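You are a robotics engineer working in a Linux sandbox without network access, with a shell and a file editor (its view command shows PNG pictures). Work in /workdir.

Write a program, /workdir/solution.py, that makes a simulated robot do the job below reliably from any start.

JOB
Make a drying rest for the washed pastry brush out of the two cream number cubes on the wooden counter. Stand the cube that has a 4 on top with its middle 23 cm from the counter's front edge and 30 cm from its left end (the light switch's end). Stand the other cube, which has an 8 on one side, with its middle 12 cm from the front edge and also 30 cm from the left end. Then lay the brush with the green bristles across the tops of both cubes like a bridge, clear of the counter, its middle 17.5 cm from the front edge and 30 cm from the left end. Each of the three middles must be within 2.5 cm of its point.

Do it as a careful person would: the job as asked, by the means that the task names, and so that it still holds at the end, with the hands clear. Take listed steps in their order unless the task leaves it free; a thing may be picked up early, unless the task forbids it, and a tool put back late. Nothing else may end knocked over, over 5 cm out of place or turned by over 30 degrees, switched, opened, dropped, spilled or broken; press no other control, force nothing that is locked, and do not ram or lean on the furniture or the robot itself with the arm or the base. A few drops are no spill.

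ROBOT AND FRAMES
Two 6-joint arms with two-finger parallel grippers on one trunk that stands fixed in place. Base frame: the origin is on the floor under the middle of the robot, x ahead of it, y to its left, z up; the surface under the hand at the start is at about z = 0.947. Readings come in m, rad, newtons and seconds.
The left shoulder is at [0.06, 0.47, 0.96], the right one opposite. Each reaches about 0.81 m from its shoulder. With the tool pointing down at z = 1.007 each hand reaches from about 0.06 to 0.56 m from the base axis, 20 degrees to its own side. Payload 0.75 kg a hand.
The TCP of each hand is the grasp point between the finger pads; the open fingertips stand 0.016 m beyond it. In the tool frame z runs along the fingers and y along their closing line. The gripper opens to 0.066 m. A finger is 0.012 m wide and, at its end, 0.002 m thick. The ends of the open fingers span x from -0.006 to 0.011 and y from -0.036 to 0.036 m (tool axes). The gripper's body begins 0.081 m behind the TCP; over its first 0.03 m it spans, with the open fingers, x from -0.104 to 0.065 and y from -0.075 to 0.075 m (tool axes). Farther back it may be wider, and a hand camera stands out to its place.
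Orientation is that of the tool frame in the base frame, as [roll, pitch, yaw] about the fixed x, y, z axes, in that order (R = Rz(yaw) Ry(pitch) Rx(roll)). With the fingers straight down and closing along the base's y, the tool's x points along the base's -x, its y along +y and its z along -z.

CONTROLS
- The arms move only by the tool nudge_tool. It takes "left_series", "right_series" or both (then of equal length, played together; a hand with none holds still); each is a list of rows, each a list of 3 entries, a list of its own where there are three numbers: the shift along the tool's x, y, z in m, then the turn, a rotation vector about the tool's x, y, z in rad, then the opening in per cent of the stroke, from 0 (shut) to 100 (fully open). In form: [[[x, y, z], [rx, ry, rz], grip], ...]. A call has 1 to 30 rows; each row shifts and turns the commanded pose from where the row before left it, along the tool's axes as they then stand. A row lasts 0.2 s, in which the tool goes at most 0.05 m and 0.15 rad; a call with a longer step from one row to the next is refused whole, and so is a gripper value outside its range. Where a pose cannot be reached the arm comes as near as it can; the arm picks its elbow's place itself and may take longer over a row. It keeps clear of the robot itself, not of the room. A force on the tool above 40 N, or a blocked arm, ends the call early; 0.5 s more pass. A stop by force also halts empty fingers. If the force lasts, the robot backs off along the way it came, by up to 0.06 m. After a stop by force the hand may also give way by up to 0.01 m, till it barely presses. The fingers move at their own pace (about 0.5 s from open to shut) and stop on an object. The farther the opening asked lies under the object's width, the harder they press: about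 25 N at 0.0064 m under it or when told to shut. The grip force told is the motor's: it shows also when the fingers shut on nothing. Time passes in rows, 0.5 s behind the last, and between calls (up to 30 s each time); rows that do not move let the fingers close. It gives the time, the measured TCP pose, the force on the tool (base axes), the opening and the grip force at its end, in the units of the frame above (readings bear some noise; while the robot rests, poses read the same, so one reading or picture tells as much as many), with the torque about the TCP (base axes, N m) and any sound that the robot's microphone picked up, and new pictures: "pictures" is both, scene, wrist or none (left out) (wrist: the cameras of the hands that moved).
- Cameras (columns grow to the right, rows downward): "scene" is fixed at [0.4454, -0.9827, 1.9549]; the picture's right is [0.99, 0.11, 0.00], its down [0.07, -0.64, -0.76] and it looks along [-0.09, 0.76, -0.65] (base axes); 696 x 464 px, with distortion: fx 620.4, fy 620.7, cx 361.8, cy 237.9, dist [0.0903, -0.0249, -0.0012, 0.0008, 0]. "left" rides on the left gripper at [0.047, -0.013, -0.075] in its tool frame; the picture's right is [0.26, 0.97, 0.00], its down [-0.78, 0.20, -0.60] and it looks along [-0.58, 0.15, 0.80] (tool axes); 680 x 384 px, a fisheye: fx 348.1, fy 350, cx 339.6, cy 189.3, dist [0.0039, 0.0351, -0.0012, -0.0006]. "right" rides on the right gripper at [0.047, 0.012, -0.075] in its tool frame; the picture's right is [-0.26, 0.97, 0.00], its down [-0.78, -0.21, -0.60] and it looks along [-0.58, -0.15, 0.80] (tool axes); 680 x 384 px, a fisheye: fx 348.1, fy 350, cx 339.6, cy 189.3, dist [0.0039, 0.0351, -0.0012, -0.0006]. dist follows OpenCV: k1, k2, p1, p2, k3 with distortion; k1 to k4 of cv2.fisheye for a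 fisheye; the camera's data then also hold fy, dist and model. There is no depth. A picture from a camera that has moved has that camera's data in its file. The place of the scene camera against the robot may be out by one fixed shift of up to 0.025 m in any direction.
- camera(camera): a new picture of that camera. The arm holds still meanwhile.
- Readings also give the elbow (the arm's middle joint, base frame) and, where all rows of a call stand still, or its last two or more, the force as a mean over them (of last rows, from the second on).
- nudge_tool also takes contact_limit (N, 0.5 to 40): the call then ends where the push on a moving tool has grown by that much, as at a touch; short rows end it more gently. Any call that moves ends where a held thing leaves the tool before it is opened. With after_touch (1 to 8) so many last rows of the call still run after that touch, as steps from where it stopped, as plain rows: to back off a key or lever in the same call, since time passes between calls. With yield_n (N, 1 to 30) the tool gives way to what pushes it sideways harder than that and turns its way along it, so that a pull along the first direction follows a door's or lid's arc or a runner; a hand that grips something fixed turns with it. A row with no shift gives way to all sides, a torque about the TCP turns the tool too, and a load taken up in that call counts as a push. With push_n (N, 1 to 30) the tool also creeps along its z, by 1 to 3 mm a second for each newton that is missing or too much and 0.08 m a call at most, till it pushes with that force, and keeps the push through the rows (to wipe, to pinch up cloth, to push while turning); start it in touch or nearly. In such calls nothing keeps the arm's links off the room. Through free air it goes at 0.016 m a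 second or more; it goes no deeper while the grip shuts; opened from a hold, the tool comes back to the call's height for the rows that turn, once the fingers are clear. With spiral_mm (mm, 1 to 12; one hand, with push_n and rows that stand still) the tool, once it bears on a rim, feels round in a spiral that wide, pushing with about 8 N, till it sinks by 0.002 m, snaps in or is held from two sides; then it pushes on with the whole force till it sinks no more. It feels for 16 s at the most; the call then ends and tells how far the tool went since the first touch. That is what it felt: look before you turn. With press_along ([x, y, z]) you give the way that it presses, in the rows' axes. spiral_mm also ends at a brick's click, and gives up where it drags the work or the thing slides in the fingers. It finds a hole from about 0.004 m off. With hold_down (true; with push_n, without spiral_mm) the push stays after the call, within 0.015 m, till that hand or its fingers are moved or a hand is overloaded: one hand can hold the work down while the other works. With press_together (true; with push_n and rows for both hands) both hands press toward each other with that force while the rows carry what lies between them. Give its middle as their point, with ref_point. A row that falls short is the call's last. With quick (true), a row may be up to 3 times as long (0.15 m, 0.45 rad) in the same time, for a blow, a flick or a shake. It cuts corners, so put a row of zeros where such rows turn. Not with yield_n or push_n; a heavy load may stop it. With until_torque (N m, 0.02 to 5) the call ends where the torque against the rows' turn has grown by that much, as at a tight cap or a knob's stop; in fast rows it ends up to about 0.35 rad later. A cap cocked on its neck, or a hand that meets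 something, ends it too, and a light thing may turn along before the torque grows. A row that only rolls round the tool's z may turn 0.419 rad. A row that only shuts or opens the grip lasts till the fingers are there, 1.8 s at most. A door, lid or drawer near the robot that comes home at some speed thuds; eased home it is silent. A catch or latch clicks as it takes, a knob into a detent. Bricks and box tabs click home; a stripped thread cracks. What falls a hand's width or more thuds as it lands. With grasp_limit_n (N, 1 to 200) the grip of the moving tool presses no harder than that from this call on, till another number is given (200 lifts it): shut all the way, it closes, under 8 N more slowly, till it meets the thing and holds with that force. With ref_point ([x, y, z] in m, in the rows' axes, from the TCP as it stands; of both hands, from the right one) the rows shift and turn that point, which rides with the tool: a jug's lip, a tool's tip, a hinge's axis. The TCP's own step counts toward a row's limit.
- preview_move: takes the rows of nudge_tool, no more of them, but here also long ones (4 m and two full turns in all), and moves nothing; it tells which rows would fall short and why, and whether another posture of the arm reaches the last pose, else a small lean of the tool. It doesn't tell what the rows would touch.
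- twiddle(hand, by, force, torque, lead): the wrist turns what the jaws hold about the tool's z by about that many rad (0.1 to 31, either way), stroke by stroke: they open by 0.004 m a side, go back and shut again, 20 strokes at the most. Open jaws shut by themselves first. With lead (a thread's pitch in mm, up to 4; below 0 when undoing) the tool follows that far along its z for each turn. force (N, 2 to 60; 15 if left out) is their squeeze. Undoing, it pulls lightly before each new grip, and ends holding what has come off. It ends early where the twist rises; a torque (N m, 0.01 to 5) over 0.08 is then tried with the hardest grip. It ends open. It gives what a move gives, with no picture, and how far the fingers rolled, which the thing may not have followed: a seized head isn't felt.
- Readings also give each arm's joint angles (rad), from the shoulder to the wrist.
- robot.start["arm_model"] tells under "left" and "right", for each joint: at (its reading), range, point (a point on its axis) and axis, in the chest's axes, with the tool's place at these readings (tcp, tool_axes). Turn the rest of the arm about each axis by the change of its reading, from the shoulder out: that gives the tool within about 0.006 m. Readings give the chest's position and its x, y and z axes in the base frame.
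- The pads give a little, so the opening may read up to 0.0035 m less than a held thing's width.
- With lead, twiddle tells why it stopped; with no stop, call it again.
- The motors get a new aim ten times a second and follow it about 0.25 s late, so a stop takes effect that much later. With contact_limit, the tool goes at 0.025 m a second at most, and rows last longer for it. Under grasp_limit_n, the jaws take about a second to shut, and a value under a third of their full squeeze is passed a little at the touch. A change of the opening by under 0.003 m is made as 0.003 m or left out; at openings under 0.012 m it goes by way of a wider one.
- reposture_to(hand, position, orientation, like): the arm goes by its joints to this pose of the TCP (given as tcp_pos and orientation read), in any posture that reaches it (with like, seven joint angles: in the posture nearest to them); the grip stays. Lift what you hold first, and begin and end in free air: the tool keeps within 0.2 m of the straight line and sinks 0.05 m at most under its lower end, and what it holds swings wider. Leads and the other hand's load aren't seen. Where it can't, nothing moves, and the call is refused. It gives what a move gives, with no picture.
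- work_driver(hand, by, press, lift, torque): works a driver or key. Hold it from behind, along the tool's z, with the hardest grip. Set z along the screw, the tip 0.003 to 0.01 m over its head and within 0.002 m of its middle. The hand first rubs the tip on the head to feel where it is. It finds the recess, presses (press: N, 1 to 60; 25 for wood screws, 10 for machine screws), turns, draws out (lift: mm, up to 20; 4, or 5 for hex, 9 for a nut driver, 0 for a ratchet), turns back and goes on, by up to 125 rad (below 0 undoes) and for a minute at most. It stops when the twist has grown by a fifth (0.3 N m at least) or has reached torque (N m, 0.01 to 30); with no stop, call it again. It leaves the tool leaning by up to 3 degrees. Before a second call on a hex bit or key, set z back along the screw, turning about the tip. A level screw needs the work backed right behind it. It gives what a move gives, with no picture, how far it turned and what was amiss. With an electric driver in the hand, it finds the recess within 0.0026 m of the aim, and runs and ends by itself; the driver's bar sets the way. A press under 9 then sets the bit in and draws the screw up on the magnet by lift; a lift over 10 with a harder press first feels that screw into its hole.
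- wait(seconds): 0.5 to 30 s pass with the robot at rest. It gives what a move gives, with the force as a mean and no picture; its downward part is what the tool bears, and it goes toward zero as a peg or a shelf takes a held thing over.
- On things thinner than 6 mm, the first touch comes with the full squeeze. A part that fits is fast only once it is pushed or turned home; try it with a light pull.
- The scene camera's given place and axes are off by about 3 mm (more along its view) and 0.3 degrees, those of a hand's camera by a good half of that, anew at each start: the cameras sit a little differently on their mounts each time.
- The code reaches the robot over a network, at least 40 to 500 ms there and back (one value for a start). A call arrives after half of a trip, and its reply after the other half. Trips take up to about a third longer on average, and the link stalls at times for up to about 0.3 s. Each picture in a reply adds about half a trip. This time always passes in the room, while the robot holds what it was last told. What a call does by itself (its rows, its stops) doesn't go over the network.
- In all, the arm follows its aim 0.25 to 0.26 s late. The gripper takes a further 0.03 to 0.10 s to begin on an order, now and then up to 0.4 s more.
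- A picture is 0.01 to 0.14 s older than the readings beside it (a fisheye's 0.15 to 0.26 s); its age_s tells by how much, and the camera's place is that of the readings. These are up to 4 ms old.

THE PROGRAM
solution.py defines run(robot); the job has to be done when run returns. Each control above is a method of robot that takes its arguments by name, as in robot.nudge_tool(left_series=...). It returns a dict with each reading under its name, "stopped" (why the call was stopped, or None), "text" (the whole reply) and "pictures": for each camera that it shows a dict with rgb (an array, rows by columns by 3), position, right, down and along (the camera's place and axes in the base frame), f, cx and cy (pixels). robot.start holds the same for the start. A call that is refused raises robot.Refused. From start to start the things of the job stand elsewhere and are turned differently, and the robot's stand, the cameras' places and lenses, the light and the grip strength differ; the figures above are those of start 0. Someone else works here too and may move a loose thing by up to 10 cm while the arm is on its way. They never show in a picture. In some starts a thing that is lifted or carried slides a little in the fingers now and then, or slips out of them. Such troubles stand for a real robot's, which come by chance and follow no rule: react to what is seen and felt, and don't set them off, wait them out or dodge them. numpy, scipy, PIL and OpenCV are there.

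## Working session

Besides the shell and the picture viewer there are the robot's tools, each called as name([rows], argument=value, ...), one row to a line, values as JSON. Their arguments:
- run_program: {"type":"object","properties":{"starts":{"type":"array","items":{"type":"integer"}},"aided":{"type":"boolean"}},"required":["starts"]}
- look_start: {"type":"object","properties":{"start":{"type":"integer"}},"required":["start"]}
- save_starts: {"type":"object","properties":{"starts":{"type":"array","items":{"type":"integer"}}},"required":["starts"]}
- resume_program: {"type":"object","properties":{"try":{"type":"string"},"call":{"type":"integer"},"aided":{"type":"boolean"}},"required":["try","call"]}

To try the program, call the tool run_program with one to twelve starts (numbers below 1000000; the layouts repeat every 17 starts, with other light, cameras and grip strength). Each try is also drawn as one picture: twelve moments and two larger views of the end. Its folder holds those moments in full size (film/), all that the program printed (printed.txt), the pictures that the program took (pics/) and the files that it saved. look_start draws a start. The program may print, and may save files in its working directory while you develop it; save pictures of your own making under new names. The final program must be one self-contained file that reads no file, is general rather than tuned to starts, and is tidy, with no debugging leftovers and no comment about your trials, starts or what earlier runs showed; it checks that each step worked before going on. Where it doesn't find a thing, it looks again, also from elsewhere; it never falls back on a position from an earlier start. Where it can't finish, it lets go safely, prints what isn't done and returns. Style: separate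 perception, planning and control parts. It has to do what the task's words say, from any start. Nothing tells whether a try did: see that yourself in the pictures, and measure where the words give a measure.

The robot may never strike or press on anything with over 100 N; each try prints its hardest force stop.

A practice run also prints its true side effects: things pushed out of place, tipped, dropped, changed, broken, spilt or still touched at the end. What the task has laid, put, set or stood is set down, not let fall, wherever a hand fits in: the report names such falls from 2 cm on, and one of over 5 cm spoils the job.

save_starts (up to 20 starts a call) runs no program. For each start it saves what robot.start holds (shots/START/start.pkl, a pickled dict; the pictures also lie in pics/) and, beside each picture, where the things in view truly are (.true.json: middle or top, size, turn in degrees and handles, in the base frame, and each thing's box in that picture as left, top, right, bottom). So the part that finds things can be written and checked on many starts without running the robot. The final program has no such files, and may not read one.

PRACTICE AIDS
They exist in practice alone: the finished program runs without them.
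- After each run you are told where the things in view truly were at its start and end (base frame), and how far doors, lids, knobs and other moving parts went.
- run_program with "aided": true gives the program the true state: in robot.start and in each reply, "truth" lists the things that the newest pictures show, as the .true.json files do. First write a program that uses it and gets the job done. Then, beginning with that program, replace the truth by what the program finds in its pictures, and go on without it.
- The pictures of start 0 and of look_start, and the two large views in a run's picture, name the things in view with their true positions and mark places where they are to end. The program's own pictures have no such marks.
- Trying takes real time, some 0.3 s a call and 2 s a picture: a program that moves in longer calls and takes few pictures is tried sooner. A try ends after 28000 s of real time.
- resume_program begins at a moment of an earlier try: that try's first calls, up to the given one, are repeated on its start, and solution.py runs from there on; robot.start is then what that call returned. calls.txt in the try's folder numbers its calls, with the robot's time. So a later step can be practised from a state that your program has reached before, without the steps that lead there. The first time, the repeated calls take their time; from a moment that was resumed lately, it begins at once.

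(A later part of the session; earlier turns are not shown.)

```bash
cd /workdir && cut -c1-170 runs/007_start16/log.txt; cat runs/007_start16/printed.txt
```

```text
  LOOK #0 f:ls (477,-410) e[-7 -1  0] e:s (437,-40) e[-4 -4  0] b:s (383,-173) e[-5 -5 -1] | corner 0 0 0.0 [0, 0] []
    #1 t6 l n18 d96 read [ 295.7  333.5 1111. ] h87 t1 F[1.0, 0.6, 6.7] w66.0 
  LOOK #4 f:s (225,172) e[-6 -1  0] e:s (190,542) e[-4 -4  0] b:s (134,410) e[-6 -5 -1] | corner 256 585 -1.0 [1, 1] []
    #5 t13 l n18 d229 read [ 401.7  532.3 1081.3] h1 t0 F[-12.7, -4.0, -6.3] w66.0 
  LOOK #8 f:s (231,172) e[-3  2  0] e:s (193,542) e[-1 -2  0] b:s (138,410) e[-2 -3 -1] | corner 251 586 -0.4 [1, 2] []
    #9 t20 l n17 d155 read [ 306.3  416.9 1094.9] h-80 t-1 F[10.4, -1.5, 5.2] w66.0 
  LOOK #12 f:ls (233,172) e[-2  1  0] e:ls (193,542) e[-1 -2  0] b:ls (139,408) e[-1 -2 -1] | corner 250 585 -0.3 [1, 2] []
    #13 t29 l n26 d75 read [ 375.5  424.8 1108.4] h46 t1 F[-9.4, 1.4, -4.6] w66.0 
  LOOK #16 f:ls (233,170) e[-2  3  0] e:s (193,538) e[0 2 0] b:s (138,406) e[-1  0 -1] | corner 250 584 -0.2 [2, 3] []
TRANSFER four left t0 h13>-0 goal=True end [0.479 0.283 0.972]
    #17 t34 l n7 d93 read [ 452.7  410.7 1062.1] h14 t-0 F[-12.3, 2.5, -3.3] w66.0 
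  LOOK #20 f:ls (233,172) e[-2  1  0] e:s (193,540) e[ 1 -1  0] b:s (139,408) e[-1 -2 -1] | corner 250 584 -0.2 [2, 3] []
    #21 t38 l n3 d35 read [ 467.6  408.4 1034.1] h10 t1 F[2.7, -0.8, 6.5] w66.0 
  LOOK #24 f:ls (234,171) e[-1  1  0] e:s (193,542) e[-1 -2  0] b:s (139,409) e[-1 -3 -1] | corner 250 584 -0.2 [2, 3] []
    #25 t43 l n6 d56 read [484.7 410.9 979.4] h9 t0 F[3.0, -0.8, 6.2] w66.0 
  LOOK #28 e:s (193,541) e[ 0 -1  0] b:s (139,408) e[-1 -2 -1] f:l (234,172) e[-1  1  0] | corner 250 584 -0.2 [2, 3] []
TAKE 
    #29 t47 l n1 d0 read [484.4 411.3 978.4] h9 t0 F[-3.3, 0.9, 4.1] w49.1 
CARRY 
    #30 t49 l n3 d31 read [484.  412.4 999.4] h9 t-1 F[-10.6, 0.2, -7.2] w49.1 
    #31 t50 l n1 d10 read [ 484.4  412.6 1001.7] h9 t-1 F[3.1, -1.2, -5.7] w49.1 
    #32 t50 l n1 d7 read [ 484.7  412.6 1008.5] h9 t-0 F[4.3, -1.2, -3.9] w49.1 
    #33 t53 l n9 d129 read [ 481.   285.2 1022. ] h1 t2 F[-16.6, 7.6, -8.0] w49.1 
    #34 t54 l n1 d13 read [ 480.9  282.9 1013.4] h1 t1 F[-2.6, 1.3, 1.7] w49.1 
  LOOK #37 e:s (193,540) e[ 0 -1  0] b:s (139,408) e[ 0 -2 -1] | corner 250 584 -0.2 [2, 3] ['four']
SET_DOWN 
TOUCH_DOWN (np.float64(0.9804522058258169),)
    #38 t58 l n1 d19 read [480.9 282.5 993.8] h1 t1 F[3.2, -1.2, 4.9] w49.1 
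    #39 t59 l n1 d3 read [481.3 282.2 990.4] h1 t1 F[3.7, -1.5, 5.3] w49.1 
    #40 t60 l n1 d3 read [480.9 282.3 987. ] h1 t1 F[3.1, -1.4, 5.8] w49.1 
    #41 t60 l n1 d3 read [481.  282.3 984.9] h0 t1 F[2.6, -2.0, 6.1] w49.1 
    #42 t61 l n1 d3 read [481.1 282.3 982.9] h0 t1 F[2.1, -1.9, 6.1] w49.1 
    #43 t62 l n1 d3 read [481.1 282.3 980.1] h0 t1 F[1.7, -1.2, 6.6] w49.1 
    #44 t63 l n1 d3 read [481.4 282.5 978.3] h1 t1 F[7.8, -3.9, 11.9] w49.1 
    #45 t64 l n1 d3 read [481.6 282.5 978.1] h1 t1 F[8.7, -4.1, 18.4] w49.1 
    #46 t65 l n1 d4 read [481.6 282.5 978.2] h1 t1 F[-5.7, 1.2, 4.2] w49.1 
    #47 t67 l n1 d0 read [481.6 282.4 978.3] h1 t1 F[0.7, -0.3, 0.6] w66.0 
    #48 t69 l n6 d86 read [ 451.5  282.1 1038.3] h0 t-1 F[0.0, 0.8, -7.8] w66.0 
  LOOK #51 f:ls (229,301) e[-2  0  0] e:s (194,540) e[2 0 0] b:s (140,407) e[ 1 -2 -1] | corner 251 584 -0.2 [2, 3] []
TRANSFER eight left t30 h-70>-0 goal=True end [0.37  0.284 0.972]
    #52 t72 l n2 d17 read [ 451.3  281.2 1056.1] h0 t-1 F[-0.7, -1.0, -7.8] w66.0 
    #53 t76 l n16 d169 read [ 418.2  119.4 1075.3] h-70 t30 F[-11.5, 9.4, -8.2] w66.0 
  LOOK #56 f:s (228,301) e[-3  1  0] e:ls (192,541) e[0 0 0] b:s (138,408) e[-1 -1 -1] | corner 250 585 -0.2 [2, 3] []
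    #57 t80 l n4 d59 read [ 426.    87.7 1027.5] h-70 t29 F[-9.4, 9.8, -2.4] w66.0 
  LOOK #60 f:s (229,301) e[-3  2  0] e:ls (193,541) e[0 0 0] b:s (138,407) e[-1 -1 -1] | corner 250 585 -0.2 [2, 3] []
    #61 t86 l n7 d66 read [440.1  43.7 979.3] h-69 t29 F[-11.9, 13.7, -2.5] w66.0 
  LOOK #64 f:s (230,299) e[-1  3  0] e:ls (193,541) e[0 0 0] b:s (141,408) e[ 2 -1 -1] | corner 251 586 -0.2 [2, 3] []
TAKE 
    #65 t90 l n1 d0 read [441.   42.1 979.9] h-70 t29 F[-9.2, 10.2, 0.1] w49.1 
CARRY 
    #66 t92 l n3 d30 read [439.5  42.1 997.3] h-70 t28 F[-9.7, 7.0, -7.8] w49.1 
    #67 t92 l n1 d12 read [ 441.7   43.6 1001.7] h-70 t28 F[-3.8, 1.7, -8.5] w49.1 
    #68 t93 l n1 d8 read [ 444.1   43.1 1010.4] h-70 t30 F[15.9, -14.5, 2.4] w49.1 
    #69 t98 l n22 d256 read [ 369.3  282.5 1015.9] h0 t31 F[6.9, -5.9, -1.3] w49.1 
    #70 t99 l n1 d7 read [ 368.7  283.6 1015.3] h0 t31 F[2.3, -2.2, 1.3] w49.1 
  LOOK #73 f:s (229,302) e[-3  1  0] b:s (139,408) e[ 1 -1 -1] | corner 251 586 -0.2 [2, 3] ['eight']
SET_DOWN 
TOUCH_DOWN (np.float64(0.9812026994472023),)
    #74 t104 l n1 d21 read [368.3 285.1 996.5] h0 t31 F[-0.3, -2.7, 6.0] w49.1 
    #75 t104 l n1 d3 read [368.6 284.8 993.8] h0 t31 F[1.3, -0.8, 5.8] w49.1 
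    #76 t105 l n1 d3 read [369.1 284.3 990.8] h0 t31 F[1.0, -0.6, 5.9] w49.1 
    #77 t106 l n1 d3 read [368.8 284.6 988.3] h0 t31 F[-0.5, -1.3, 5.7] w49.1 
    #78 t107 l n1 d3 read [369.6 284.5 985.4] h0 t31 F[1.1, -2.5, 10.3] w49.1 
    #79 t108 l n1 d3 read [370.2 284.1 984.2] h0 t32 F[2.7, -3.0, 11.9] w49.1 
    #80 t109 l n1 d3 read [370.6 284.  983.5] h-0 t32 F[0.2, -0.8, 12.8] w49.1 
    #81 t110 l n1 d3 read [370.9 284.  983.1] h-0 t32 F[0.3, -3.0, 18.2] w49.1 
    #82 t110 l n1 d6 read [370.3 284.2 983.1] h-0 t32 F[-0.9, 2.9, 1.2] w49.1 
    #83 t112 l n1 d0 read [368.8 284.4 981.9] h-0 t31 F[-0.8, 1.6, 1.9] w66.0 
    #84 t114 l n8 d112 read [ 292.9  285.  1051.6] h0 t30 F[3.0, 0.3, -7.5] w66.0 
  LOOK #87 f:ls (230,303) e[-2 -1  0] e:ls (121,300) e[2 0 0] b:s (139,408) e[ 0 -1 -1] | corner 251 585 -0.3 [2, 3] []
TRANSFER brush left t11 h-1>-2 goal=True end [0.425 0.284 1.002]
    #88 t118 l n5 d107 read [ 300.4  180.1 1068.5] h0 t13 F[-7.0, 10.4, -8.1] w51.9 
  LOOK #91 f:ls (231,306) e[ 0 -4  0] e:s (117,301) e[-2 -2  0] b:ls (141,407) e[ 3  0 -1] | corner 252 585 -0.3 [2, 3] []
    #92 t123 l n6 d86 read [ 353.7  177.2 1007.4] h-0 t12 F[-1.0, -1.0, 5.5] w51.9 
  LOOK #95 e:ls (116,299) e[-2  0  0] f:s (232,300) e[2 2 0] b:ls (138,407) e[ 1 -1 -1] | corner 252 584 -0.1 [2, 3] []
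    #96 t128 l n5 d48 read [389.4 181.6 973.1] h0 t11 F[-10.8, 9.7, -2.9] w51.9 
TOUCH_DOWN (np.float64(0.9642704198918203),)
    #97 t129 l n1 d0 read [389.6 181.5 973.3] h0 t11 F[-10.6, 9.5, -2.3] w51.9 
    #98 t130 l n1 d3 read [390.7 180.5 971.8] h0 t12 F[-7.1, 7.1, 1.5] w51.9 
    #99 t131 l n1 d3 read [391.9 179.5 969.4] h0 t11 F[-4.8, 3.2, 0.6] w51.9 
    #100 t132 l n1 d3 read [392.9 179.2 968.3] h0 t11 F[0.9, -1.3, 5.8] w51.9 
    #101 t132 l n1 d3 read [392.6 179.4 966.1] h0 t11 F[0.2, -2.4, 6.0] w51.9 
    #102 t133 l n1 d3 read [392.7 179.3 965.1] h0 t11 F[1.5, -1.7, 13.2] w51.9 
    #103 t134 l n1 d3 read [392.8 179.1 965.1] h0 t12 F[1.3, -3.1, 17.3] w52.6 
    #104 t135 l n1 d5 read [392.6 179.4 965.2] h0 t12 F[-4.0, 3.5, 5.6] w51.9 
  LOOK #107 f:s (230,302) e[1 0 0] b:ls (139,407) e[ 3 -1 -1] | corner 252 584 -0.1 [2, 3] []
TAKE 
    #108 t139 l n1 d0 read [392.6 180.4 965.3] h0 t12 F[-1.4, -0.4, 8.8] w17.8 
CARRY 
    #109 t141 l n5 d53 read [ 393.6  179.6 1000.6] h0 t10 F[-1.0, 2.2, -8.5] w17.8 
    #110 t142 l n1 d18 read [ 392.3  178.7 1015.9] h-0 t12 F[1.2, -0.2, -7.7] w17.8 
    #111 t144 l n8 d120 read [ 426.1  282.7 1050.6] h-1 t12 F[13.8, -9.3, 5.8] w17.8 
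  LOOK #114 f:s (230,302) e[0 1 0] e:s (115,302) e[-2 -2  0] | corner 252 585 -0.1 [2, 3] ['brush']
SET_DOWN 
TOUCH_DOWN (np.float64(1.0175449972493658),)
    #115 t148 l n1 d20 read [ 424.7  283.2 1031.6] h-2 t12 F[11.5, -6.5, 4.9] w17.8 
    #116 t149 l n1 d3 read [ 425.   283.1 1030.8] h-2 t12 F[10.7, -5.4, 5.1] w17.8 
    #117 t150 l n1 d3 read [ 425.3  283.2 1028.9] h-2 t12 F[9.4, -5.5, 4.7] w17.8 
    #118 t151 l n1 d3 read [ 425.1  283.1 1025.8] h-2 t13 F[9.8, -5.2, 4.8] w17.8 
    #119 t152 l n1 d3 read [ 425.6  283.  1024. ] h-2 t13 F[6.8, -3.1, 5.6] w17.8 
    #120 t153 l n1 d3 read [ 425.5  283.3 1021.8] h-2 t13 F[6.6, -5.5, 4.9] w17.8 
    #121 t154 l n1 d3 read [ 425.8  283.1 1020.1] h-1 t13 F[5.9, -3.0, 4.3] w17.8 
    #122 t154 l n1 d3 read [ 425.5  283.  1017.2] h-2 t13 F[5.7, -3.9, 5.6] w17.8 
    #123 t155 l n1 d3 read [ 425.7  283.2 1015.2] h-2 t13 F[5.9, -5.0, 8.8] w17.8 
    #124 t156 l n1 d3 read [ 425.8  283.3 1015.2] h-2 t14 F[9.3, -4.6, 12.6] w17.8 
    #125 t157 l n1 d4 read [ 425.8  283.3 1015.2] h-2 t14 F[0.9, -1.4, 1.9] w17.8 
    #126 t158 l n1 d0 read [ 424.1  283.8 1014.9] h-1 t13 F[-4.2, 1.2, -1.1] w51.7 
    #127 t161 l n9 d132 read [ 334.4  287.  1102.6] h-1 t12 F[2.0, 0.4, -7.8] w51.7 
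  LOOK #130 b:ls (172,302) e[ 2 -1  0] f:l (231,302) e[1 0 0] | corner 252 585 -0.1 [2, 3] []
FINAL_CHECK 
  LOOK #133 e:s (114,299) e[-3  0  0] b:ls (172,302) e[ 2 -1  0] f:l (232,303) e[ 2 -1  0] | corner 252 585 -0.1 [2, 3] []
    #134 t168 l n8 d194 read [ 300.2  472.9 1148.5] h0 t-0 F[-1.5, -2.3, -9.1] w51.7 
  LOOK #137 b:s (170,304) e[ 1 -3  0] e:l (120,298) e[3 1 0] | corner 252 585 -0.1 [2, 3] []
```

View /workdir/runs/007_start16/film.png

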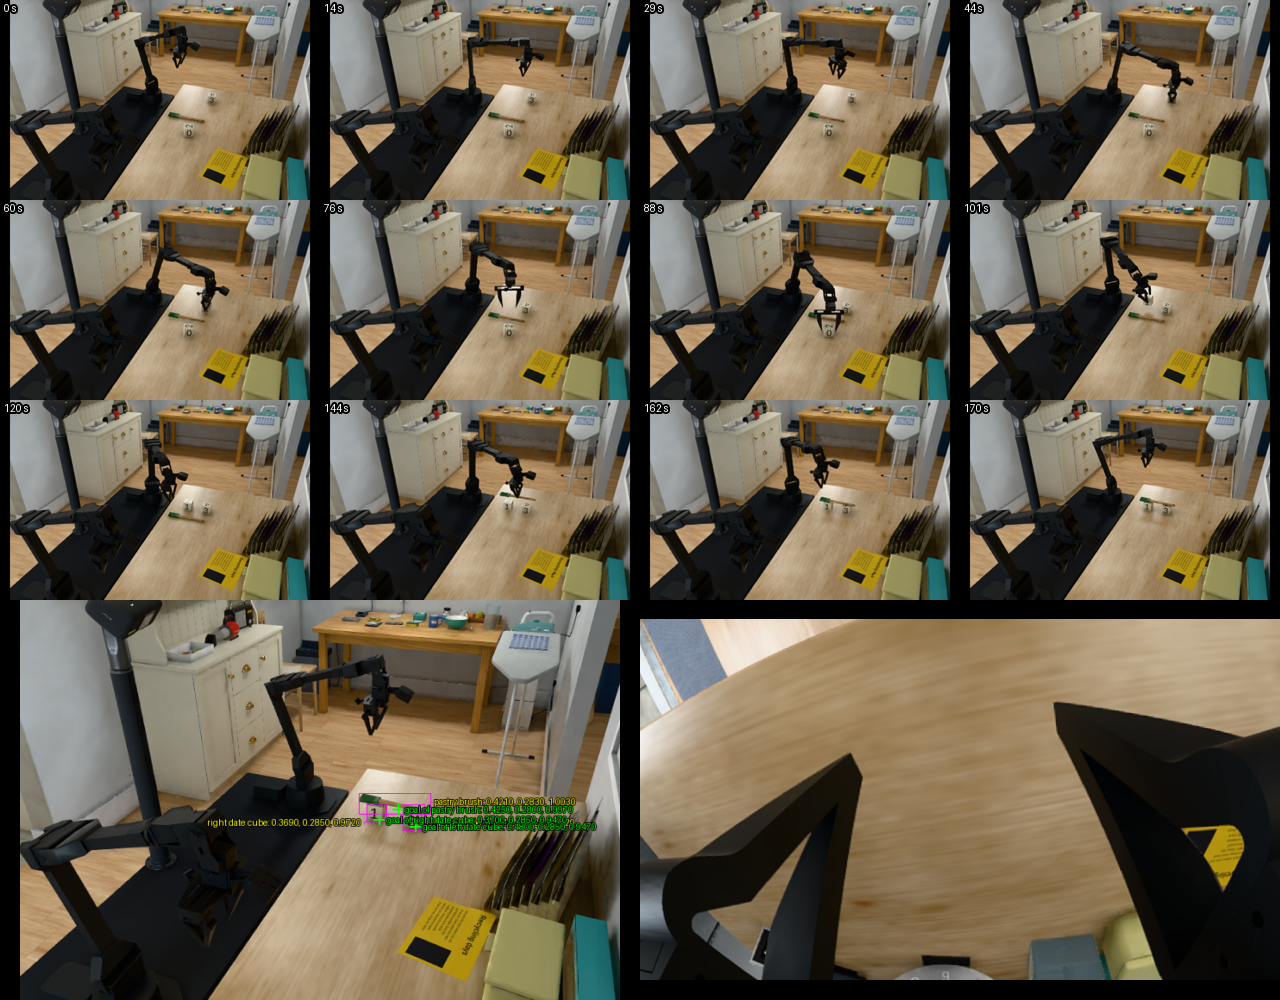

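run_program(starts=[0,1,2,3,4,5,6,7,8,9,10,11], aided=true)

```text
start 0: the program ran to its end; ended at 270 s after 218 calls; force stops 0; side effects: none; picture: runs/008_start0/film.png
truly, at the start (base frame, m): left date cube middle [0.499, 0.268, 0.972], turned -129.0 degrees; fridge counter top [0.52, -0.4, 0.947], turned -180.0 degrees; right date cube middle [0.483, -0.214, 0.972], turned 141.0 degrees; pastry brush middle [0.417, -0.102, 0.953], turned 180.0 degrees
truly, at the end (base frame, m): left date cube middle [0.48, 0.128, 0.972], turned -90.0 degrees; fridge counter top [0.52, -0.4, 0.947], turned -180.0 degrees; right date cube middle [0.483, -0.214, 0.972], turned 141.0 degrees; pastry brush middle [0.417, -0.102, 0.953], turned 180.0 degrees; leaflet middle [0.652, -0.282, 0.948], its own corners [[0.6, -0.165, 0.947], [0.56, -0.371, 0.947], [0.705, -0.399, 0.947], [0.744, -0.193, 0.956]], 100% lying open; letter middle [0.76, -0.056, 1.011], turned -104.0 degrees; letter middle [0.774, -0.08, 1.024], turned -104.0 degrees; letter middle [0.796, -0.069, 1.044], turned -104.0 degrees; letter middle [0.81, -0.087, 1.05], turned -104.0 degrees; kitty tin middle [0.802, -0.375, 0.989], turned -94.0 degrees; kitty tin lid middle [0.801, -0.375, 1.04], turned to -0.0 degrees (shut 0.0, open 80.0); letter rack middle [0.815, -0.078, 1.047], turned -104.0 degrees; letter middle [0.833, -0.074, 1.07], turned -104.0 degrees; letter middle [0.846, -0.098, 1.083], turned -104.0 degrees; letter middle [0.867, -0.087, 1.092], turned -104.0 degrees; letter middle [0.88, -0.105, 1.117], turned -104.0 degrees
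truly, parts that move: kitty tin lid turns from 0 (shut) to 80 (open) degrees: -0 at the start, -0 to -0 on the way, -0 at the end
Looking again: the hand's camera does not show the cube with the 8 on a side.
Looking again: the hand's camera does not show the cube with the 8 on a side.
Looking again: the hand's camera does not show the cube with the 8 on a side.
Looking again: the hand's camera does not show the cube with the 8 on a side.
Looking again: the hand's camera does not show the cube with the 8 on a side.
Looking again: the hand's camera does not show the cube with the 8 on a side.
Looking again: the hand's camera does not show the cube with the 8 on a side.
Looking again: the hand's camera does not show the cube with the 8 on a side.
Looking again: the hand's camera does not show the cube with the 8 on a side.
^^^
  File "solution.py", line 476, in cube_candidates
    inside = view.at(view.cream, disc_points(view, places, (0.012, 0.022)))
  File "solution.py", line 171, in at
    return self.sample(channel, self.project(points))
           ~~~~~~~~~~~^^^^^^^^^^^^^^^^^^^^^^^^^^^^^^^
  File "solution.py", line 166, in sample
    values = cv2.remap(channel, padded, None, cv2.INTER_LINEAR,
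                       borderMode=cv2.BORDER_CONSTANT, borderValue=np.nan)
cv2.error: OpenCV(4.12.0) /io/opencv/modules/imgproc/src/imgwarp.cpp:1703: error: (-215:Assertion failed) !_map1.empty() in function 'remap'

start 1: the program ran to its end; ended at 220 s after 163 calls; force stops 0; side effects: none; picture: runs/008_start1/film.png
truly, at the start (base frame, m): left date cube middle [0.442, 0.489, 0.972], turned 167.0 degrees; right date cube middle [0.423, -0.011, 0.972], turned 2.0 degrees; pastry brush middle [0.36, 0.187, 0.953], turned 180.0 degrees
truly, at the end (base frame, m): left date cube middle [0.482, 0.33, 0.972], turned -180.0 degrees; right date cube middle [0.423, -0.011, 0.972], turned 2.0 degrees; pastry brush middle [0.36, 0.187, 0.953], turned 180.0 degrees; leaflet middle [0.652, -0.082, 0.948], its own corners [[0.6, 0.035, 0.947], [0.56, -0.171, 0.947], [0.705, -0.199, 0.947], [0.744, 0.007, 0.956]], 100% lying open; letter middle [0.76, 0.144, 1.011], turned -104.0 degrees; letter middle [0.774, 0.12, 1.024], turned -104.0 degrees; letter middle [0.796, 0.131, 1.044], turned -104.0 degrees; letter middle [0.81, 0.113, 1.05], turned -104.0 degrees; kitty tin middle [0.802, -0.175, 0.989], turned -94.0 degrees; kitty tin lid middle [0.801, -0.175, 1.04], turned to -0.0 degrees (shut 0.0, open 80.0); letter rack middle [0.815, 0.122, 1.047], turned -104.0 degrees; letter middle [0.833, 0.126, 1.07], turned -104.0 degrees; letter middle [0.846, 0.102, 1.083], turned -104.0 degrees
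truly, parts that move: kitty tin lid turns from 0 (shut) to 80 (open) degrees: -0 at the start, -0 to -0 on the way, -0 at the end
Looking again: the hand's camera does not show the cube with the 8 on a side.
Looking again: the left arm was stopped: stopped in row 7 (left hand): the force on the tool changed by as much as was asked; the commanded pose now lies on the row's line, as far along as the tool got.
Looking again: the hand's camera does not show the cube with the 8 on a side.
Looking again: the left arm was stopped: stopped in row 6 (left hand): the force on the tool changed by as much as was asked; the commanded pose now lies on the row's line, as far along as the tool got.
Looking again: the hand's camera does not show the cube with the 8 on a side.
 edges, visible, total = find_edges(view, kind, moved(change), reach)
                            ~~~~~~~~~~^^^^^^^^^^^^^^^^^^^^^^^^^^^^^^^^^^
  File "solution.py", line 325, in find_edges
    for outline in OUTLINES[kind](to_local(pose, view.eye)):
                   ~~~~~~~~~~~~~~^^^^^^^^^^^^^^^^^^^^^^^^^^
  File "solution.py", line 242, in cube_outlines
    return [Outline(*map(np.array, zip(*parts)), "cream", 0.012)]
            ~~~~~~~^^^^^^^^^^^^^^^^^^^^^^^^^^^^^^^^^^^^^^^^^^^^^
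TypeError: Outline.__init__() missing 3 required positional arguments: 'outward', 'channel', and 'least_step'

start 2: the program ran to its end; ended at 98 s after 64 calls; force stops 0; side effects: none; picture: runs/008_start2/film.png
truly, at the start (base frame, m): left date cube middle [0.514, 0.382, 0.972], turned -170.0 degrees; right date cube middle [0.495, -0.045, 0.972], turned -170.0 degrees; pastry brush middle [0.46, 0.068, 0.953], turned 180.0 degrees
truly, at the end (base frame, m): left date cube middle [0.482, 0.228, 0.972], turned 179.0 degrees; right date cube middle [0.495, -0.045, 0.972], turned -170.0 degrees; pastry brush middle [0.46, 0.068, 0.953], turned 180.0 degrees; leaflet middle [0.652, -0.182, 0.948], its own corners [[0.6, -0.065, 0.947], [0.56, -0.271, 0.947], [0.705, -0.299, 0.947], [0.744, -0.093, 0.956]], 100% lying open; letter middle [0.76, 0.044, 1.011], turned -104.0 degrees; letter middle [0.774, 0.02, 1.024], turned -104.0 degrees; letter middle [0.796, 0.031, 1.044], turned -104.0 degrees; letter middle [0.81, 0.013, 1.05], turned -104.0 degrees; letter rack middle [0.815, 0.022, 1.047], turned -104.0 degrees; letter middle [0.833, 0.026, 1.07], turned -104.0 degrees; letter middle [0.846, 0.002, 1.083], turned -104.0 degrees; kitty tin middle [0.802, -0.275, 0.989], turned -94.0 degrees; kitty tin lid middle [0.801, -0.275, 1.04], turned to -0.0 degrees (shut 0.0, open 80.0); letter middle [0.867, 0.013, 1.092], turned -104.0 degrees
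truly, parts that move: left freezer door turns from 0 (shut) to 102 (open) degrees: 0 at the start, 0 to 0 on the way, 0 at the end; kitty tin lid turns from 0 (shut) to 80 (open) degrees: -0 at the start, -0 to -0 on the way, -0 at the end
^^^
  File "solution.py", line 476, in cube_candidates
    inside = view.at(view.cream, disc_points(view, places, (0.012, 0.022)))
  File "solution.py", line 171, in at
    return self.sample(channel, self.project(points))
           ~~~~~~~~~~~^^^^^^^^^^^^^^^^^^^^^^^^^^^^^^^
  File "solution.py", line 166, in sample
    values = cv2.remap(channel, padded, None, cv2.INTER_LINEAR,
                       borderMode=cv2.BORDER_CONSTANT, borderValue=np.nan)
cv2.error: OpenCV(4.12.0) /io/opencv/modules/imgproc/src/imgwarp.cpp:1703: error: (-215:Assertion failed) !_map1.empty() in function 'remap'

start 3: the program ran to its end; ended at 279 s after 207 calls; force stops 0; side effects: none; picture: runs/008_start3/film.png
truly, at the start (base frame, m): left date cube middle [0.541, 0.373, 0.972], turned -94.0 degrees; fridge counter top [0.52, -0.3, 0.947], turned -180.0 degrees; right date cube middle [0.496, -0.06, 0.972], turned 59.0 degrees; pastry brush middle [0.422, 0.066, 0.953], turned 180.0 degrees
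truly, at the end (base frame, m): left date cube middle [0.48, 0.221, 0.972], turned -91.0 degrees; fridge counter top [0.52, -0.3, 0.947], turned -180.0 degrees; right date cube middle [0.496, -0.06, 0.972], turned 59.0 degrees; pastry brush middle [0.422, 0.066, 0.953], turned 180.0 degrees
truly, parts that move: left freezer door turns from 0 (shut) to 102 (open) degrees: 0 at the start, 0 to 0 on the way, 0 at the end
Looking again: the hand's camera does not show the cube with the 8 on a side.
Looking again: the hand's camera does not show the cube with the 8 on a side.
Looking again: the hand's camera does not show the cube with the 8 on a side.
Looking again: the hand's camera does not show the cube with the 8 on a side.
Looking again: the hand's camera does not show the cube with the 8 on a side.
Looking again: the hand's camera does not show the cube with the 8 on a side.
Looking again: the hand's camera does not show the cube with the 8 on a side.
Looking again: the hand's camera does not show the cube with the 8 on a side.
Looking again: the hand's camera does not show the cube with the 8 on a side.
Looking again: the hand's camera does not show the cube with the 8 on a side.
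Looking again: the hand's camera does not show the cube with the 8 on a side.
Looking again: the hand's camera does not show the cube with the 8 on a side.
Looking again: the hand's camera does not show the cube with the 8 on a side.
Looking again: the hand's camera does not show the cube with the 8 on a side.
Looking again: the hand's camera does not show the cube with the 8 on a side.
Looking again: the hand's camera does not show the cube with the 8 on a side.
Looking again: the hand's camera does not show the cube with the 8 on a side.
Stopping: too many attempts.
Not done: the cube with the 8 on a side is not known to be in its place.
Not done: the brush is not known to be in its place.

start 4: the program ran to its end; ended at 70 s after 43 calls; force stops 0; side effects: none; picture: runs/008_start4/film.png
truly, at the start (base frame, m): left date cube middle [0.627, 0.328, 0.972], turned -144.0 degrees; fridge counter top [0.57, -0.35, 0.947], turned -180.0 degrees; right date cube middle [0.575, 0.009, 0.972], turned -115.0 degrees; pastry brush middle [0.519, 0.117, 0.953], turned 180.0 degrees
truly, at the end (base frame, m): left date cube middle [0.627, 0.328, 0.972], turned -144.0 degrees; fridge counter top [0.57, -0.35, 0.947], turned -180.0 degrees; right date cube middle [0.575, 0.009, 0.972], turned -115.0 degrees; pastry brush middle [0.519, 0.117, 0.953], turned 180.0 degrees; block calendar middle [0.9, 0.177, 1.013], turned -110.0 degrees; letter middle [0.81, -0.006, 1.011], turned -104.0 degrees; letter middle [0.824, -0.03, 1.024], turned -104.0 degrees; letter middle [0.846, -0.019, 1.044], turned -104.0 degrees; letter middle [0.86, -0.037, 1.05], turned -104.0 degrees; letter middle [0.883, -0.024, 1.07], turned -104.0 degrees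; letter rack middle [0.865, -0.028, 1.047], turned -104.0 degrees
truly, parts that move: left freezer door turns from 0 (shut) to 102 (open) degrees: 0 at the start, 0 to 0 on the way, 0 at the end
Looking again: the hand's camera does not show the cube with the 8 on a side.
^^^
  File "solution.py", line 476, in cube_candidates
    inside = view.at(view.cream, disc_points(view, places, (0.012, 0.022)))
  File "solution.py", line 171, in at
    return self.sample(channel, self.project(points))
           ~~~~~~~~~~~^^^^^^^^^^^^^^^^^^^^^^^^^^^^^^^
  File "solution.py", line 166, in sample
    values = cv2.remap(channel, padded, None, cv2.INTER_LINEAR,
                       borderMode=cv2.BORDER_CONSTANT, borderValue=np.nan)
cv2.error: OpenCV(4.12.0) /io/opencv/modules/imgproc/src/imgwarp.cpp:1703: error: (-215:Assertion failed) !_map1.empty() in function 'remap'

start 5: the program ran to its end; ended at 467 s after 353 calls; force stops 0; side effects: none; picture: runs/008_start5/film.png
truly, at the start (base frame, m): left date cube middle [0.501, 0.401, 0.972], turned 19.0 degrees; right date cube middle [0.485, 0.026, 0.972], turned -84.0 degrees; pastry brush middle [0.4, 0.13, 0.953], turned 180.0 degrees
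truly, at the end (base frame, m): left date cube middle [0.482, 0.275, 0.972], turned 0.0 degrees; fridge counter top [0.52, -0.25, 0.947], turned -180.0 degrees; right date cube middle [0.485, 0.026, 0.972], turned -84.0 degrees; pastry brush middle [0.4, 0.13, 0.953], turned 180.0 degrees; letter middle [0.76, 0.094, 1.011], turned -104.0 degrees; letter middle [0.774, 0.07, 1.024], turned -104.0 degrees; letter middle [0.796, 0.081, 1.044], turned -104.0 degrees; block calendar middle [0.85, 0.277, 1.013], turned -110.0 degrees
truly, parts that move: kitty tin lid turns from 0 (shut) to 80 (open) degrees: -0 at the start, -0 to -0 on the way, -0 at the end
Looking again: the hand's camera does not show the cube with the 8 on a side.
Looking again: the hand's camera does not show the cube with the 8 on a side.
Looking again: the hand's camera does not show the cube with the 8 on a side.
Looking again: the hand's camera does not show the cube with the 8 on a side.
Looking again: the hand's camera does not show the cube with the 8 on a side.
Looking again: the hand's camera does not show the cube with the 8 on a side.
Looking again: the hand's camera does not show the cube with the 8 on a side.
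Looking again: the hand's camera does not show the cube with the 8 on a side.
Looking again: the hand's camera does not show the cube with the 8 on a side.
Looking again: the hand's camera does not show the cube with the 8 on a side.
Looking again: the hand's camera does not show the cube with the 8 on a side.
Looking again: the hand's camera does not show the cube with the 8 on a side.
Looking again: the hand's camera does not show the cube with the 8 on a side.
Looking again: the hand's camera does not show the cube with the 8 on a side.
Looking again: the hand's camera does not show the cube with the 8 on a side.
Looking again: the hand's camera does not show the cube with the 8 on a side.
Looking again: the hand's camera does not show the cube with the 8 on a side.
Stopping: too many attempts.
Not done: the cube with the 8 on a side is not known to be in its place.
Not done: the brush is not known to be in its place.

start 6: the program ran to its end; ended at 151 s after 126 calls; force stops 0; side effects: none; picture: runs/008_start6/film.png
truly, at the start (base frame, m): left date cube middle [0.593, 0.34, 0.972], turned 159.0 degrees; fridge counter top [0.57, -0.3, 0.947], turned -180.0 degrees; right date cube middle [0.526, -0.142, 0.972], turned -13.0 degrees; pastry brush middle [0.457, 0.085, 0.953], turned 180.0 degrees
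truly, at the end (base frame, m): left date cube middle [0.543, 0.244, 0.972], turned -178.0 degrees; fridge counter top [0.57, -0.3, 0.947], turned -180.0 degrees; right date cube middle [0.419, -0.042, 0.972], turned -47.0 degrees; pastry brush middle [0.457, 0.085, 0.953], turned 180.0 degrees; leaflet middle [0.702, -0.182, 0.948], its own corners [[0.65, -0.065, 0.947], [0.61, -0.271, 0.947], [0.755, -0.299, 0.947], [0.794, -0.093, 0.956]], 100% lying open; left freezer door middle [0.446, 0.185, 0.688], turned to 0.0 degrees (shut 0.0, open 102.0); middle freezer door middle [0.426, -0.322, 0.688], turned to 0.0 degrees (shut 0.0, open 102.0); letter middle [0.81, 0.044, 1.011], turned -104.0 degrees; letter middle [0.824, 0.02, 1.024], turned -104.0 degrees; letter middle [0.846, 0.031, 1.044], turned -104.0 degrees
truly, parts that move: left freezer door turns from 0 (shut) to 102 (open) degrees: 0 at the start, 0 to 0 on the way, 0 at the end; kitty tin lid turns from 0 (shut) to 80 (open) degrees: -0 at the start, -0 to -0 on the way, -0 at the end; middle freezer door turns from 0 (shut) to 102 (open) degrees: 0 at the start, 0 to 0 on the way, 0 at the end
Looking again: the hand's camera does not show the cube with the 8 on a side.
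^^^
  File "solution.py", line 476, in cube_candidates
    inside = view.at(view.cream, disc_points(view, places, (0.012, 0.022)))
  File "solution.py", line 171, in at
    return self.sample(channel, self.project(points))
           ~~~~~~~~~~~^^^^^^^^^^^^^^^^^^^^^^^^^^^^^^^
  File "solution.py", line 166, in sample
    values = cv2.remap(channel, padded, None, cv2.INTER_LINEAR,
                       borderMode=cv2.BORDER_CONSTANT, borderValue=np.nan)
cv2.error: OpenCV(4.12.0) /io/opencv/modules/imgproc/src/imgwarp.cpp:1703: error: (-215:Assertion failed) !_map1.empty() in function 'remap'

start 7: the program ran to its end; ended at 267 s after 208 calls; force stops 0; side effects: none; picture: runs/008_start7/film.png
truly, at the start (base frame, m): left date cube middle [0.517, 0.433, 0.972], turned 45.0 degrees; fridge counter top [0.52, -0.25, 0.947], turned -180.0 degrees; right date cube middle [0.461, -0.076, 0.972], turned 53.0 degrees; pastry brush middle [0.367, 0.158, 0.953], turned 180.0 degrees
truly, at the end (base frame, m): left date cube middle [0.481, 0.277, 0.972], turned 90.0 degrees; fridge counter top [0.52, -0.25, 0.947], turned -180.0 degrees; right date cube middle [0.461, -0.076, 0.972], turned 53.0 degrees; pastry brush middle [0.367, 0.158, 0.953], turned 180.0 degrees
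truly, parts that move: left freezer door turns from 0 (shut) to 102 (open) degrees: 0 at the start, 0 to 0 on the way, 0 at the end
Looking again: the hand's camera does not show the cube with the 8 on a side.
Looking again: the hand's camera does not show the cube with the 8 on a side.
Looking again: the hand's camera does not show the cube with the 8 on a side.
Looking again: the hand's camera does not show the cube with the 8 on a side.
Looking again: the hand's camera does not show the cube with the 8 on a side.
Looking again: the hand's camera does not show the cube with the 8 on a side.
Looking again: the hand's camera does not show the cube with the 8 on a side.
Looking again: the hand's camera does not show the cube with the 8 on a side.
Looking again: the hand's camera does not show the cube with the 8 on a side.
Looking again: the hand's camera does not show the cube with the 8 on a side.
Looking again: the hand's camera does not show the cube with the 8 on a side.
Looking again: the hand's camera does not show the cube with the 8 on a side.
Looking again: the hand's camera does not show the cube with the 8 on a side.
Looking again: the hand's camera does not show the cube with the 8 on a side.
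Looking again: the hand's camera does not show the cube with the 8 on a side.
Looking again: the hand's camera does not show the cube with the 8 on a side.
Looking again: the hand's camera does not show the cube with the 8 on a side.
Stopping: too many attempts.
Not done: the cube with the 8 on a side is not known to be in its place.
Not done: the brush is not known to be in its place.

start 8: the program ran to its end; ended at 292 s after 233 calls; force stops 0; side effects: none; picture: runs/008_start8/film.png
truly, at the start (base frame, m): left date cube middle [0.53, 0.437, 0.972], turned -180.0 degrees; right date cube middle [0.496, -0.092, 0.972], turned 104.0 degrees; pastry brush middle [0.48, 0.118, 0.953], turned 180.0 degrees
truly, at the end (base frame, m): left date cube middle [0.479, 0.32, 0.972], turned 178.0 degrees; right date cube middle [0.367, 0.331, 0.972], turned 178.0 degrees; pastry brush middle [0.422, 0.329, 1.003], turned 175.0 degrees
truly, parts that move: kitty tin lid turns from 0 (shut) to 80 (open) degrees: -0 at the start, -0 to -0 on the way, -0 at the end
Looking again: the hand's camera does not show the cube with the 8 on a side.
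Looking again: the hand's camera does not show the cube with the 8 on a side.
Looking again: the hand's camera does not show the cube with the 8 on a side.

start 9: the program ran to its end; ended at 420 s after 258 calls; force stops 0; side effects: none; picture: runs/008_start9/film.png
truly, at the start (base frame, m): left date cube middle [0.524, 0.353, 0.972], turned -148.0 degrees; right date cube middle [0.49, -0.006, 0.972], turned -6.0 degrees; pastry brush middle [0.444, 0.108, 0.953], turned 180.0 degrees
truly, at the end (base frame, m): left date cube middle [0.482, 0.233, 0.972], turned 179.0 degrees; fridge counter top [0.52, -0.3, 0.947], turned -180.0 degrees; right date cube middle [0.49, -0.006, 0.972], turned -6.0 degrees; pastry brush middle [0.444, 0.108, 0.953], turned 180.0 degrees; leaflet middle [0.652, -0.182, 0.948], its own corners [[0.6, -0.065, 0.947], [0.56, -0.271, 0.947], [0.705, -0.299, 0.947], [0.744, -0.093, 0.956]], 100% lying open; letter middle [0.76, 0.044, 1.011], turned -104.0 degrees; letter middle [0.774, 0.02, 1.024], turned -104.0 degrees; letter middle [0.796, 0.031, 1.044], turned -104.0 degrees; letter middle [0.81, 0.013, 1.05], turned -104.0 degrees
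truly, parts that move: left freezer door turns from 0 (shut) to 102 (open) degrees: 0 at the start, 0 to 0 on the way, 0 at the end; kitty tin lid turns from 0 (shut) to 80 (open) degrees: -0 at the start, -0 to -0 on the way, -0 at the end
Looking again: the hand's camera does not show the cube with the 8 on a side.
Looking again: the hand's camera does not show the cube with the 8 on a side.
Looking again: the left arm was stopped: stopped in row 3 (left hand): the force on the tool changed by as much as was asked; the commanded pose now lies on the row's line, as far along as the tool got.
Looking again: the hand's camera does not show the cube with the 8 on a side.
Looking again: the hand's camera does not show the cube with the 8 on a side.
Looking again: the left arm was stopped: stopped in row 4 (left hand): the force on the tool changed by as much as was asked; the commanded pose now lies on the row's line, as far along as the tool got.
Looking again: the hand's camera does not show the cube with the 8 on a side.
Looking again: the hand's camera does not show the cube with the 8 on a side.
Looking again: the hand's camera does not show the cube with the 8 on a side.
Looking again: the hand's camera does not show the cube with the 8 on a side.
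Looking again: the hand's camera does not show the cube with the 8 on a side.
Looking again: the hand's camera does not show the cube with the 8 on a side.
Looking again: the hand's camera does not show the cube with the 8 on a side.
Looking again: the hand's camera does not show the cube with the 8 on a side.
Looking again: the hand's camera does not show the cube with the 8 on a side.
Stopping: too many attempts.
Not done: the cube with the 8 on a side is not known to be in its place.
Not done: the brush is not known to be in its place.

start 10: the program ran to its end; ended at 308 s after 250 calls; force stops 0; side effects: none; picture: runs/008_start10/film.png
truly, at the start (base frame, m): left date cube middle [0.519, 0.382, 0.972], turned -97.0 degrees; fridge counter top [0.52, -0.3, 0.947], turned -180.0 degrees; right date cube middle [0.495, -0.026, 0.972], turned 69.0 degrees; pastry brush middle [0.407, 0.079, 0.953], turned 180.0 degrees
truly, at the end (base frame, m): left date cube middle [0.481, 0.23, 0.972], turned -91.0 degrees; fridge counter top [0.52, -0.3, 0.947], turned -180.0 degrees; right date cube middle [0.495, -0.026, 0.972], turned 69.0 degrees; pastry brush middle [0.407, 0.079, 0.953], turned 180.0 degrees; leaflet middle [0.652, -0.182, 0.948], its own corners [[0.6, -0.065, 0.947], [0.56, -0.271, 0.947], [0.705, -0.299, 0.947], [0.744, -0.093, 0.956]], 100% lying open; letter middle [0.76, 0.044, 1.011], turned -104.0 degrees; letter middle [0.774, 0.02, 1.024], turned -104.0 degrees; letter middle [0.796, 0.031, 1.044], turned -104.0 degrees; letter middle [0.81, 0.013, 1.05], turned -104.0 degrees; letter rack middle [0.815, 0.022, 1.047], turned -104.0 degrees; letter middle [0.833, 0.026, 1.07], turned -104.0 degrees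; letter middle [0.846, 0.002, 1.083], turned -104.0 degrees; letter middle [0.867, 0.013, 1.092], turned -104.0 degrees; kitty tin middle [0.802, -0.275, 0.989], turned -94.0 degrees; kitty tin lid middle [0.801, -0.275, 1.04], turned to -0.0 degrees (shut 0.0, open 80.0); letter middle [0.88, -0.005, 1.117], turned -104.0 degrees
truly, parts that move: left freezer door turns from 0 (shut) to 102 (open) degrees: 0 at the start, 0 to 0 on the way, 0 at the end; kitty tin lid turns from 0 (shut) to 80 (open) degrees: -0 at the start, -0 to -0 on the way, -0 at the end
Looking again: the hand's camera does not show the cube with the 8 on a side.
Looking again: the hand's camera does not show the cube with the 8 on a side.
Looking again: the hand's camera does not show the cube with the 8 on a side.
Looking again: the hand's camera does not show the cube with the 8 on a side.
Looking again: the hand's camera does not show the cube with the 8 on a side.
Looking again: the left arm was stopped: stopped in row 5 (left hand): the force on the tool changed by as much as was asked; the commanded pose now lies on the row's line, as far along as the tool got.
Looking again: the hand's camera does not show the cube with the 8 on a side.
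Looking again: the hand's camera does not show the cube with the 8 on a side.
Looking again: the hand's camera does not show the cube with the 8 on a side.
Looking again: the hand's camera does not show the cube with the 8 on a side.
Looking again: the hand's camera does not show the cube with the 8 on a side.
Looking again: the hand's camera does not show the cube with the 8 on a side.
Looking again: the hand's camera does not show the cube with the 8 on a side.
Looking again: the hand's camera does not show the cube with the 8 on a side.
Looking again: the hand's camera does not show the cube with the 8 on a side.
^^^
  File "solution.py", line 476, in cube_candidates
    inside = view.at(view.cream, disc_points(view, places, (0.012, 0.022)))
  File "solution.py", line 171, in at
    return self.sample(channel, self.project(points))
           ~~~~~~~~~~~^^^^^^^^^^^^^^^^^^^^^^^^^^^^^^^
  File "solution.py", line 166, in sample
    values = cv2.remap(channel, padded, None, cv2.INTER_LINEAR,
                       borderMode=cv2.BORDER_CONSTANT, borderValue=np.nan)
cv2.error: OpenCV(4.12.0) /io/opencv/modules/imgproc/src/imgwarp.cpp:1703: error: (-215:Assertion failed) !_map1.empty() in function 'remap'

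start 11: the program ran to its end; ended at 239 s after 183 calls; force stops 0; side effects: none; picture: runs/008_start11/film.png
truly, at the start (base frame, m): left date cube middle [0.521, 0.364, 0.972], turned 87.0 degrees; right date cube middle [0.495, -0.142, 0.972], turned 8.0 degrees; pastry brush middle [0.471, 0.131, 0.953], turned 180.0 degrees
truly, at the end (base frame, m): left date cube middle [0.486, 0.232, 0.972], turned 91.0 degrees; right date cube middle [0.369, 0.238, 0.972], turned 92.0 degrees; pastry brush middle [0.422, 0.237, 1.003], turned 178.0 degrees
truly, parts that move: kitty tin lid turns from 0 (shut) to 80 (open) degrees: -0 at the start, -0 to -0 on the way, -0 at the end
```

```bash
cd /workdir && for s in 3 5 0; do echo == $s; grep -n -A14 "TRANSFER eight" runs/008_start$s/log.txt | head -16 | cut -c1-175; done; echo; for s in 1 9 10; do grep -B2 -m1 "stopped in row" runs/008_start$s/log.txt | cut -c1-130; done
```

```text
== 3
41:TRANSFER eight left t53 h-33>-0 goal=True end [0.371 0.233 0.972]
42-    #53 t72 l n2 d16 read [ 424.3  225.  1055.6] h-0 t12 F[-0.6, 0.7, -8.9] w65.9 
43-    #54 t74 l n11 d215 read [ 381.6   17.1 1083.5] h-32 t52 F[-1.9, 4.9, 1.7] w65.9 
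44-  LOOK #57 f:s (230,312) e[1 0 0] e:s (247,595) e[ 0 -2  0] b:s (174,469) e[ 1 -2 -1] | corner 253 534 -0.4 [2, 3] []
45-!! mishap in transfer the hand's camera does not show the cube with the 8 on a side
46-WITHDRAW 
47-    #58 t81 l n19 d464 read [ 300.3  467.6 1146.2] h-0 t-1 F[-8.6, -1.2, -11.8] w65.9 
48-    #59 t84 r n12 d293 read [ 243.6 -187.4 1128.8] h57 t-0 F[-7.5, -14.2, -11.0] w65.9 
49-  LOOK #62 f:s (230,312) e[1 2 0] e:rs (247,594) e[1 0 0] b:rs (173,468) e[ 2  0 -1] | corner 253 536 -0.3 [2, 3] []
50:TRANSFER eight left t53 h-31>-0 goal=True end [0.372 0.235 0.972]
51-    #63 t90 r n12 d290 read [ 302.3 -467.1 1146.5] h0 t1 F[-7.1, 1.5, -12.1] w65.9 
52-    #64 t95 l n20 d475 read [ 379.9   11.4 1055.3] h-30 t49 F[-7.3, 15.8, -3.2] w65.9 
53-  LOOK #67 f:s (230,311) e[1 2 0] e:s (247,594) e[0 0 0] b:l (463,616) e[ 290 -149   -1] | corner 252 535 -0.3 [2, 3] []
54-!! mishap in transfer the hand's camera does not show the cube with the 8 on a side
55-WITHDRAW 
56-    #68 t98 l n1 d0 read [ 380.2   10.3 1055.9] h-31 t50 F[-4.8, 10.5, -0.8] w65.9 
== 5
40:TRANSFER eight left t43 h-84>-0 goal=True end [0.369 0.279 0.972]
41-    #52 t75 l n1 d13 read [ 450.2  274.2 1056.5] h3 t-3 F[0.5, -0.8, -7.9] w65.9 
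42-    #53 t80 l n19 d148 read [ 469.5  131.  1079.8] h-82 t45 F[-16.2, 6.0, -6.6] w65.9 
43-  LOOK #56 f:s (231,305) e[-1 -3  0] e:ls (234,554) e[-1 -2  0] b:s (152,451) e[ 2 -3 -1] | corner 250 578 -0.0 [2, 3] []
44-    #57 t84 l n5 d64 read [ 481.7   89.6 1031.9] h-82 t45 F[-14.6, 10.0, -2.3] w65.9 
45-  LOOK #60 e:ls (237,555) e[ 1 -4  0] b:s (152,451) e[ 1 -4 -1] | corner 250 577 -0.1 [2, 3] []
46-    #61 t88 l n1 d4 read [ 480.6   84.3 1033.7] h-86 t45 F[-17.5, 9.3, -4.0] w65.9 
47-    #62 t92 l n8 d79 read [488.8  23.6 985.8] h-87 t45 F[-15.7, 12.8, -1.4] w65.9 
48-  LOOK #65 e:s (234,554) e[-2 -3  0] f:s (230,306) e[-2 -3  0] b:s (151,451) e[ 1 -4 -1] | corner 250 578 -0.1 [2, 3] []
49-!! mishap in transfer the hand's camera does not show the cube with the 8 on a side
50-WITHDRAW 
51-    #66 t96 l n1 d0 read [489.   22.8 986. ] h-87 t45 F[-12.9, 10.3, -0.8] w65.9 
52-    #67 t99 l n13 d186 read [ 489.8  180.1 1064.2] h-87 t45 F[18.8, -8.1, 2.4] w65.9 
53-  LOOK #70 e:s (234,554) e[-2 -3  0] f:s (230,305) e[-2 -3  0] b:s (151,451) e[ 1 -4 -1] | corner 250 578 -0.1 [2, 3] []
54:TRANSFER eight left t43 h-85>-0 goal=True end [0.37  0.277 0.972]
55-    #71 t103 l n3 d54 read [ 476.8  129.1 1064.1] h-82 t45 F[19.9, -8.7, 3.9] w65.9 
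== 0
39:TRANSFER eight right t53 h50>90 goal=True end [0.371 0.13  0.972]
40-    #51 t67 l n2 d21 read [ 426.2  127.3 1056.8] h-2 t15 F[0.7, -1.9, -7.2] w66.0 
41-    #52 t71 l n16 d378 read [ 298.4  477.5 1149.1] h-2 t1 F[0.4, 1.0, -6.9] w66.0 
42-    #53 t75 r n15 d204 read [ 398.7 -319.7 1066.7] h50 t53 F[-0.7, -0.3, 6.8] w66.0 
43-  LOOK #56 e:rs (235,645) e[ 1 -1  0] f:s (230,303) e[-1 -1  0] b:s (170,535) e[ 2 -2 -1] | corner 251 431 -0.2 [2, 3] []
44-    #57 t79 r n5 d65 read [ 430.4 -280.1 1024.8] h52 t51 F[-11.7, -4.9, -0.5] w66.0 
45-  LOOK #60 f:s (229,302) e[-1  1  0] e:rs (235,646) e[2 0 0] b:rs (170,534) e[ 3  0 -1] | corner 251 432 -0.1 [2, 3] []
46-    #61 t82 r n1 d8 read [ 433.4 -274.3 1029.9] h52 t51 F[-10.5, -4.0, -3.5] w66.0 
47-    #62 t86 r n10 d94 read [ 483.6 -212.4  982.9] h52 t51 F[-11.8, -5.7, 1.5] w66.0 
48-  LOOK #65 f:s (230,303) e[0 1 0] | corner 251 432 -0.1 [2, 3] []
49-!! mishap in transfer the hand's camera does not show the cube with the 8 on a side
50-WITHDRAW 
51-    #66 t89 r n1 d0 read [ 484.3 -211.8  983.5] h52 t51 F[-9.7, -5.8, 2.0] w66.0 
52-    #67 t93 r n15 d216 read [ 367.4 -360.9 1075.3] h52 t51 F[12.1, 2.4, 1.7] w66.0 
53-  LOOK #70 f:s (229,302) e[0 2 0] e:rs (235,646) e[2 1 0] b:rs (170,534) e[ 3  1 -1] | corner 251 433 -0.1 [2, 3] []
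54:TRANSFER eight right t53 h52>90 goal=True end [0.37  0.132 0.972]

  LOOK #94 e:ls (169,650) e[ 4 -2  0] b:s (110,451) e[ 7 -1 -1] | corner 257 637 0.1 [2, 3] []
    #95 t132 l n1 d4 read [ 421.7   52.5 1027.1] h-95 t36 F[5.4, -3.4, 5.6] w66.0 
    #96 t136 l n8 d79 read [420.3   1.2 978.3] h-95 t36 F[7.8, -8.2, 1.0] w66.0 stopped in row 7 (left hand): the force on the too
    #87 t139 l n1 d7 read [ 409.6   -3.8 1034.8] h-5 t52 F[1.4, -5.8, 6.4] w66.1 
  LOOK #90 f:ls (231,302) e[-3  0  0] e:ls (237,542) e[-3 -1  0] b:ls (192,428) e[-3 -1 -1] | corner 247 533 0.3 [2, 3] []
    #91 t144 l n10 d94 read [ 411.1   -5.  1025.4] h-5 t52 F[3.1, -7.0, 0.2] w66.1 stopped in row 3 (left hand): the force on the 
    #117 t147 l n1 d9 read [ 433.6   -5.7 1020.6] h-22 t42 F[12.4, -21.1, 3.4] w66.0 
    #118 t147 l n1 d11 read [ 434.1   -3.3 1030.7] h-21 t43 F[12.8, -19.0, 3.4] w66.0 
    #119 t150 l n8 d78 read [ 461.4  -13.7 1018.5] h-21 t43 F[11.9, -16.0, 4.0] w66.0 stopped in row 5 (left hand): the force on t
```

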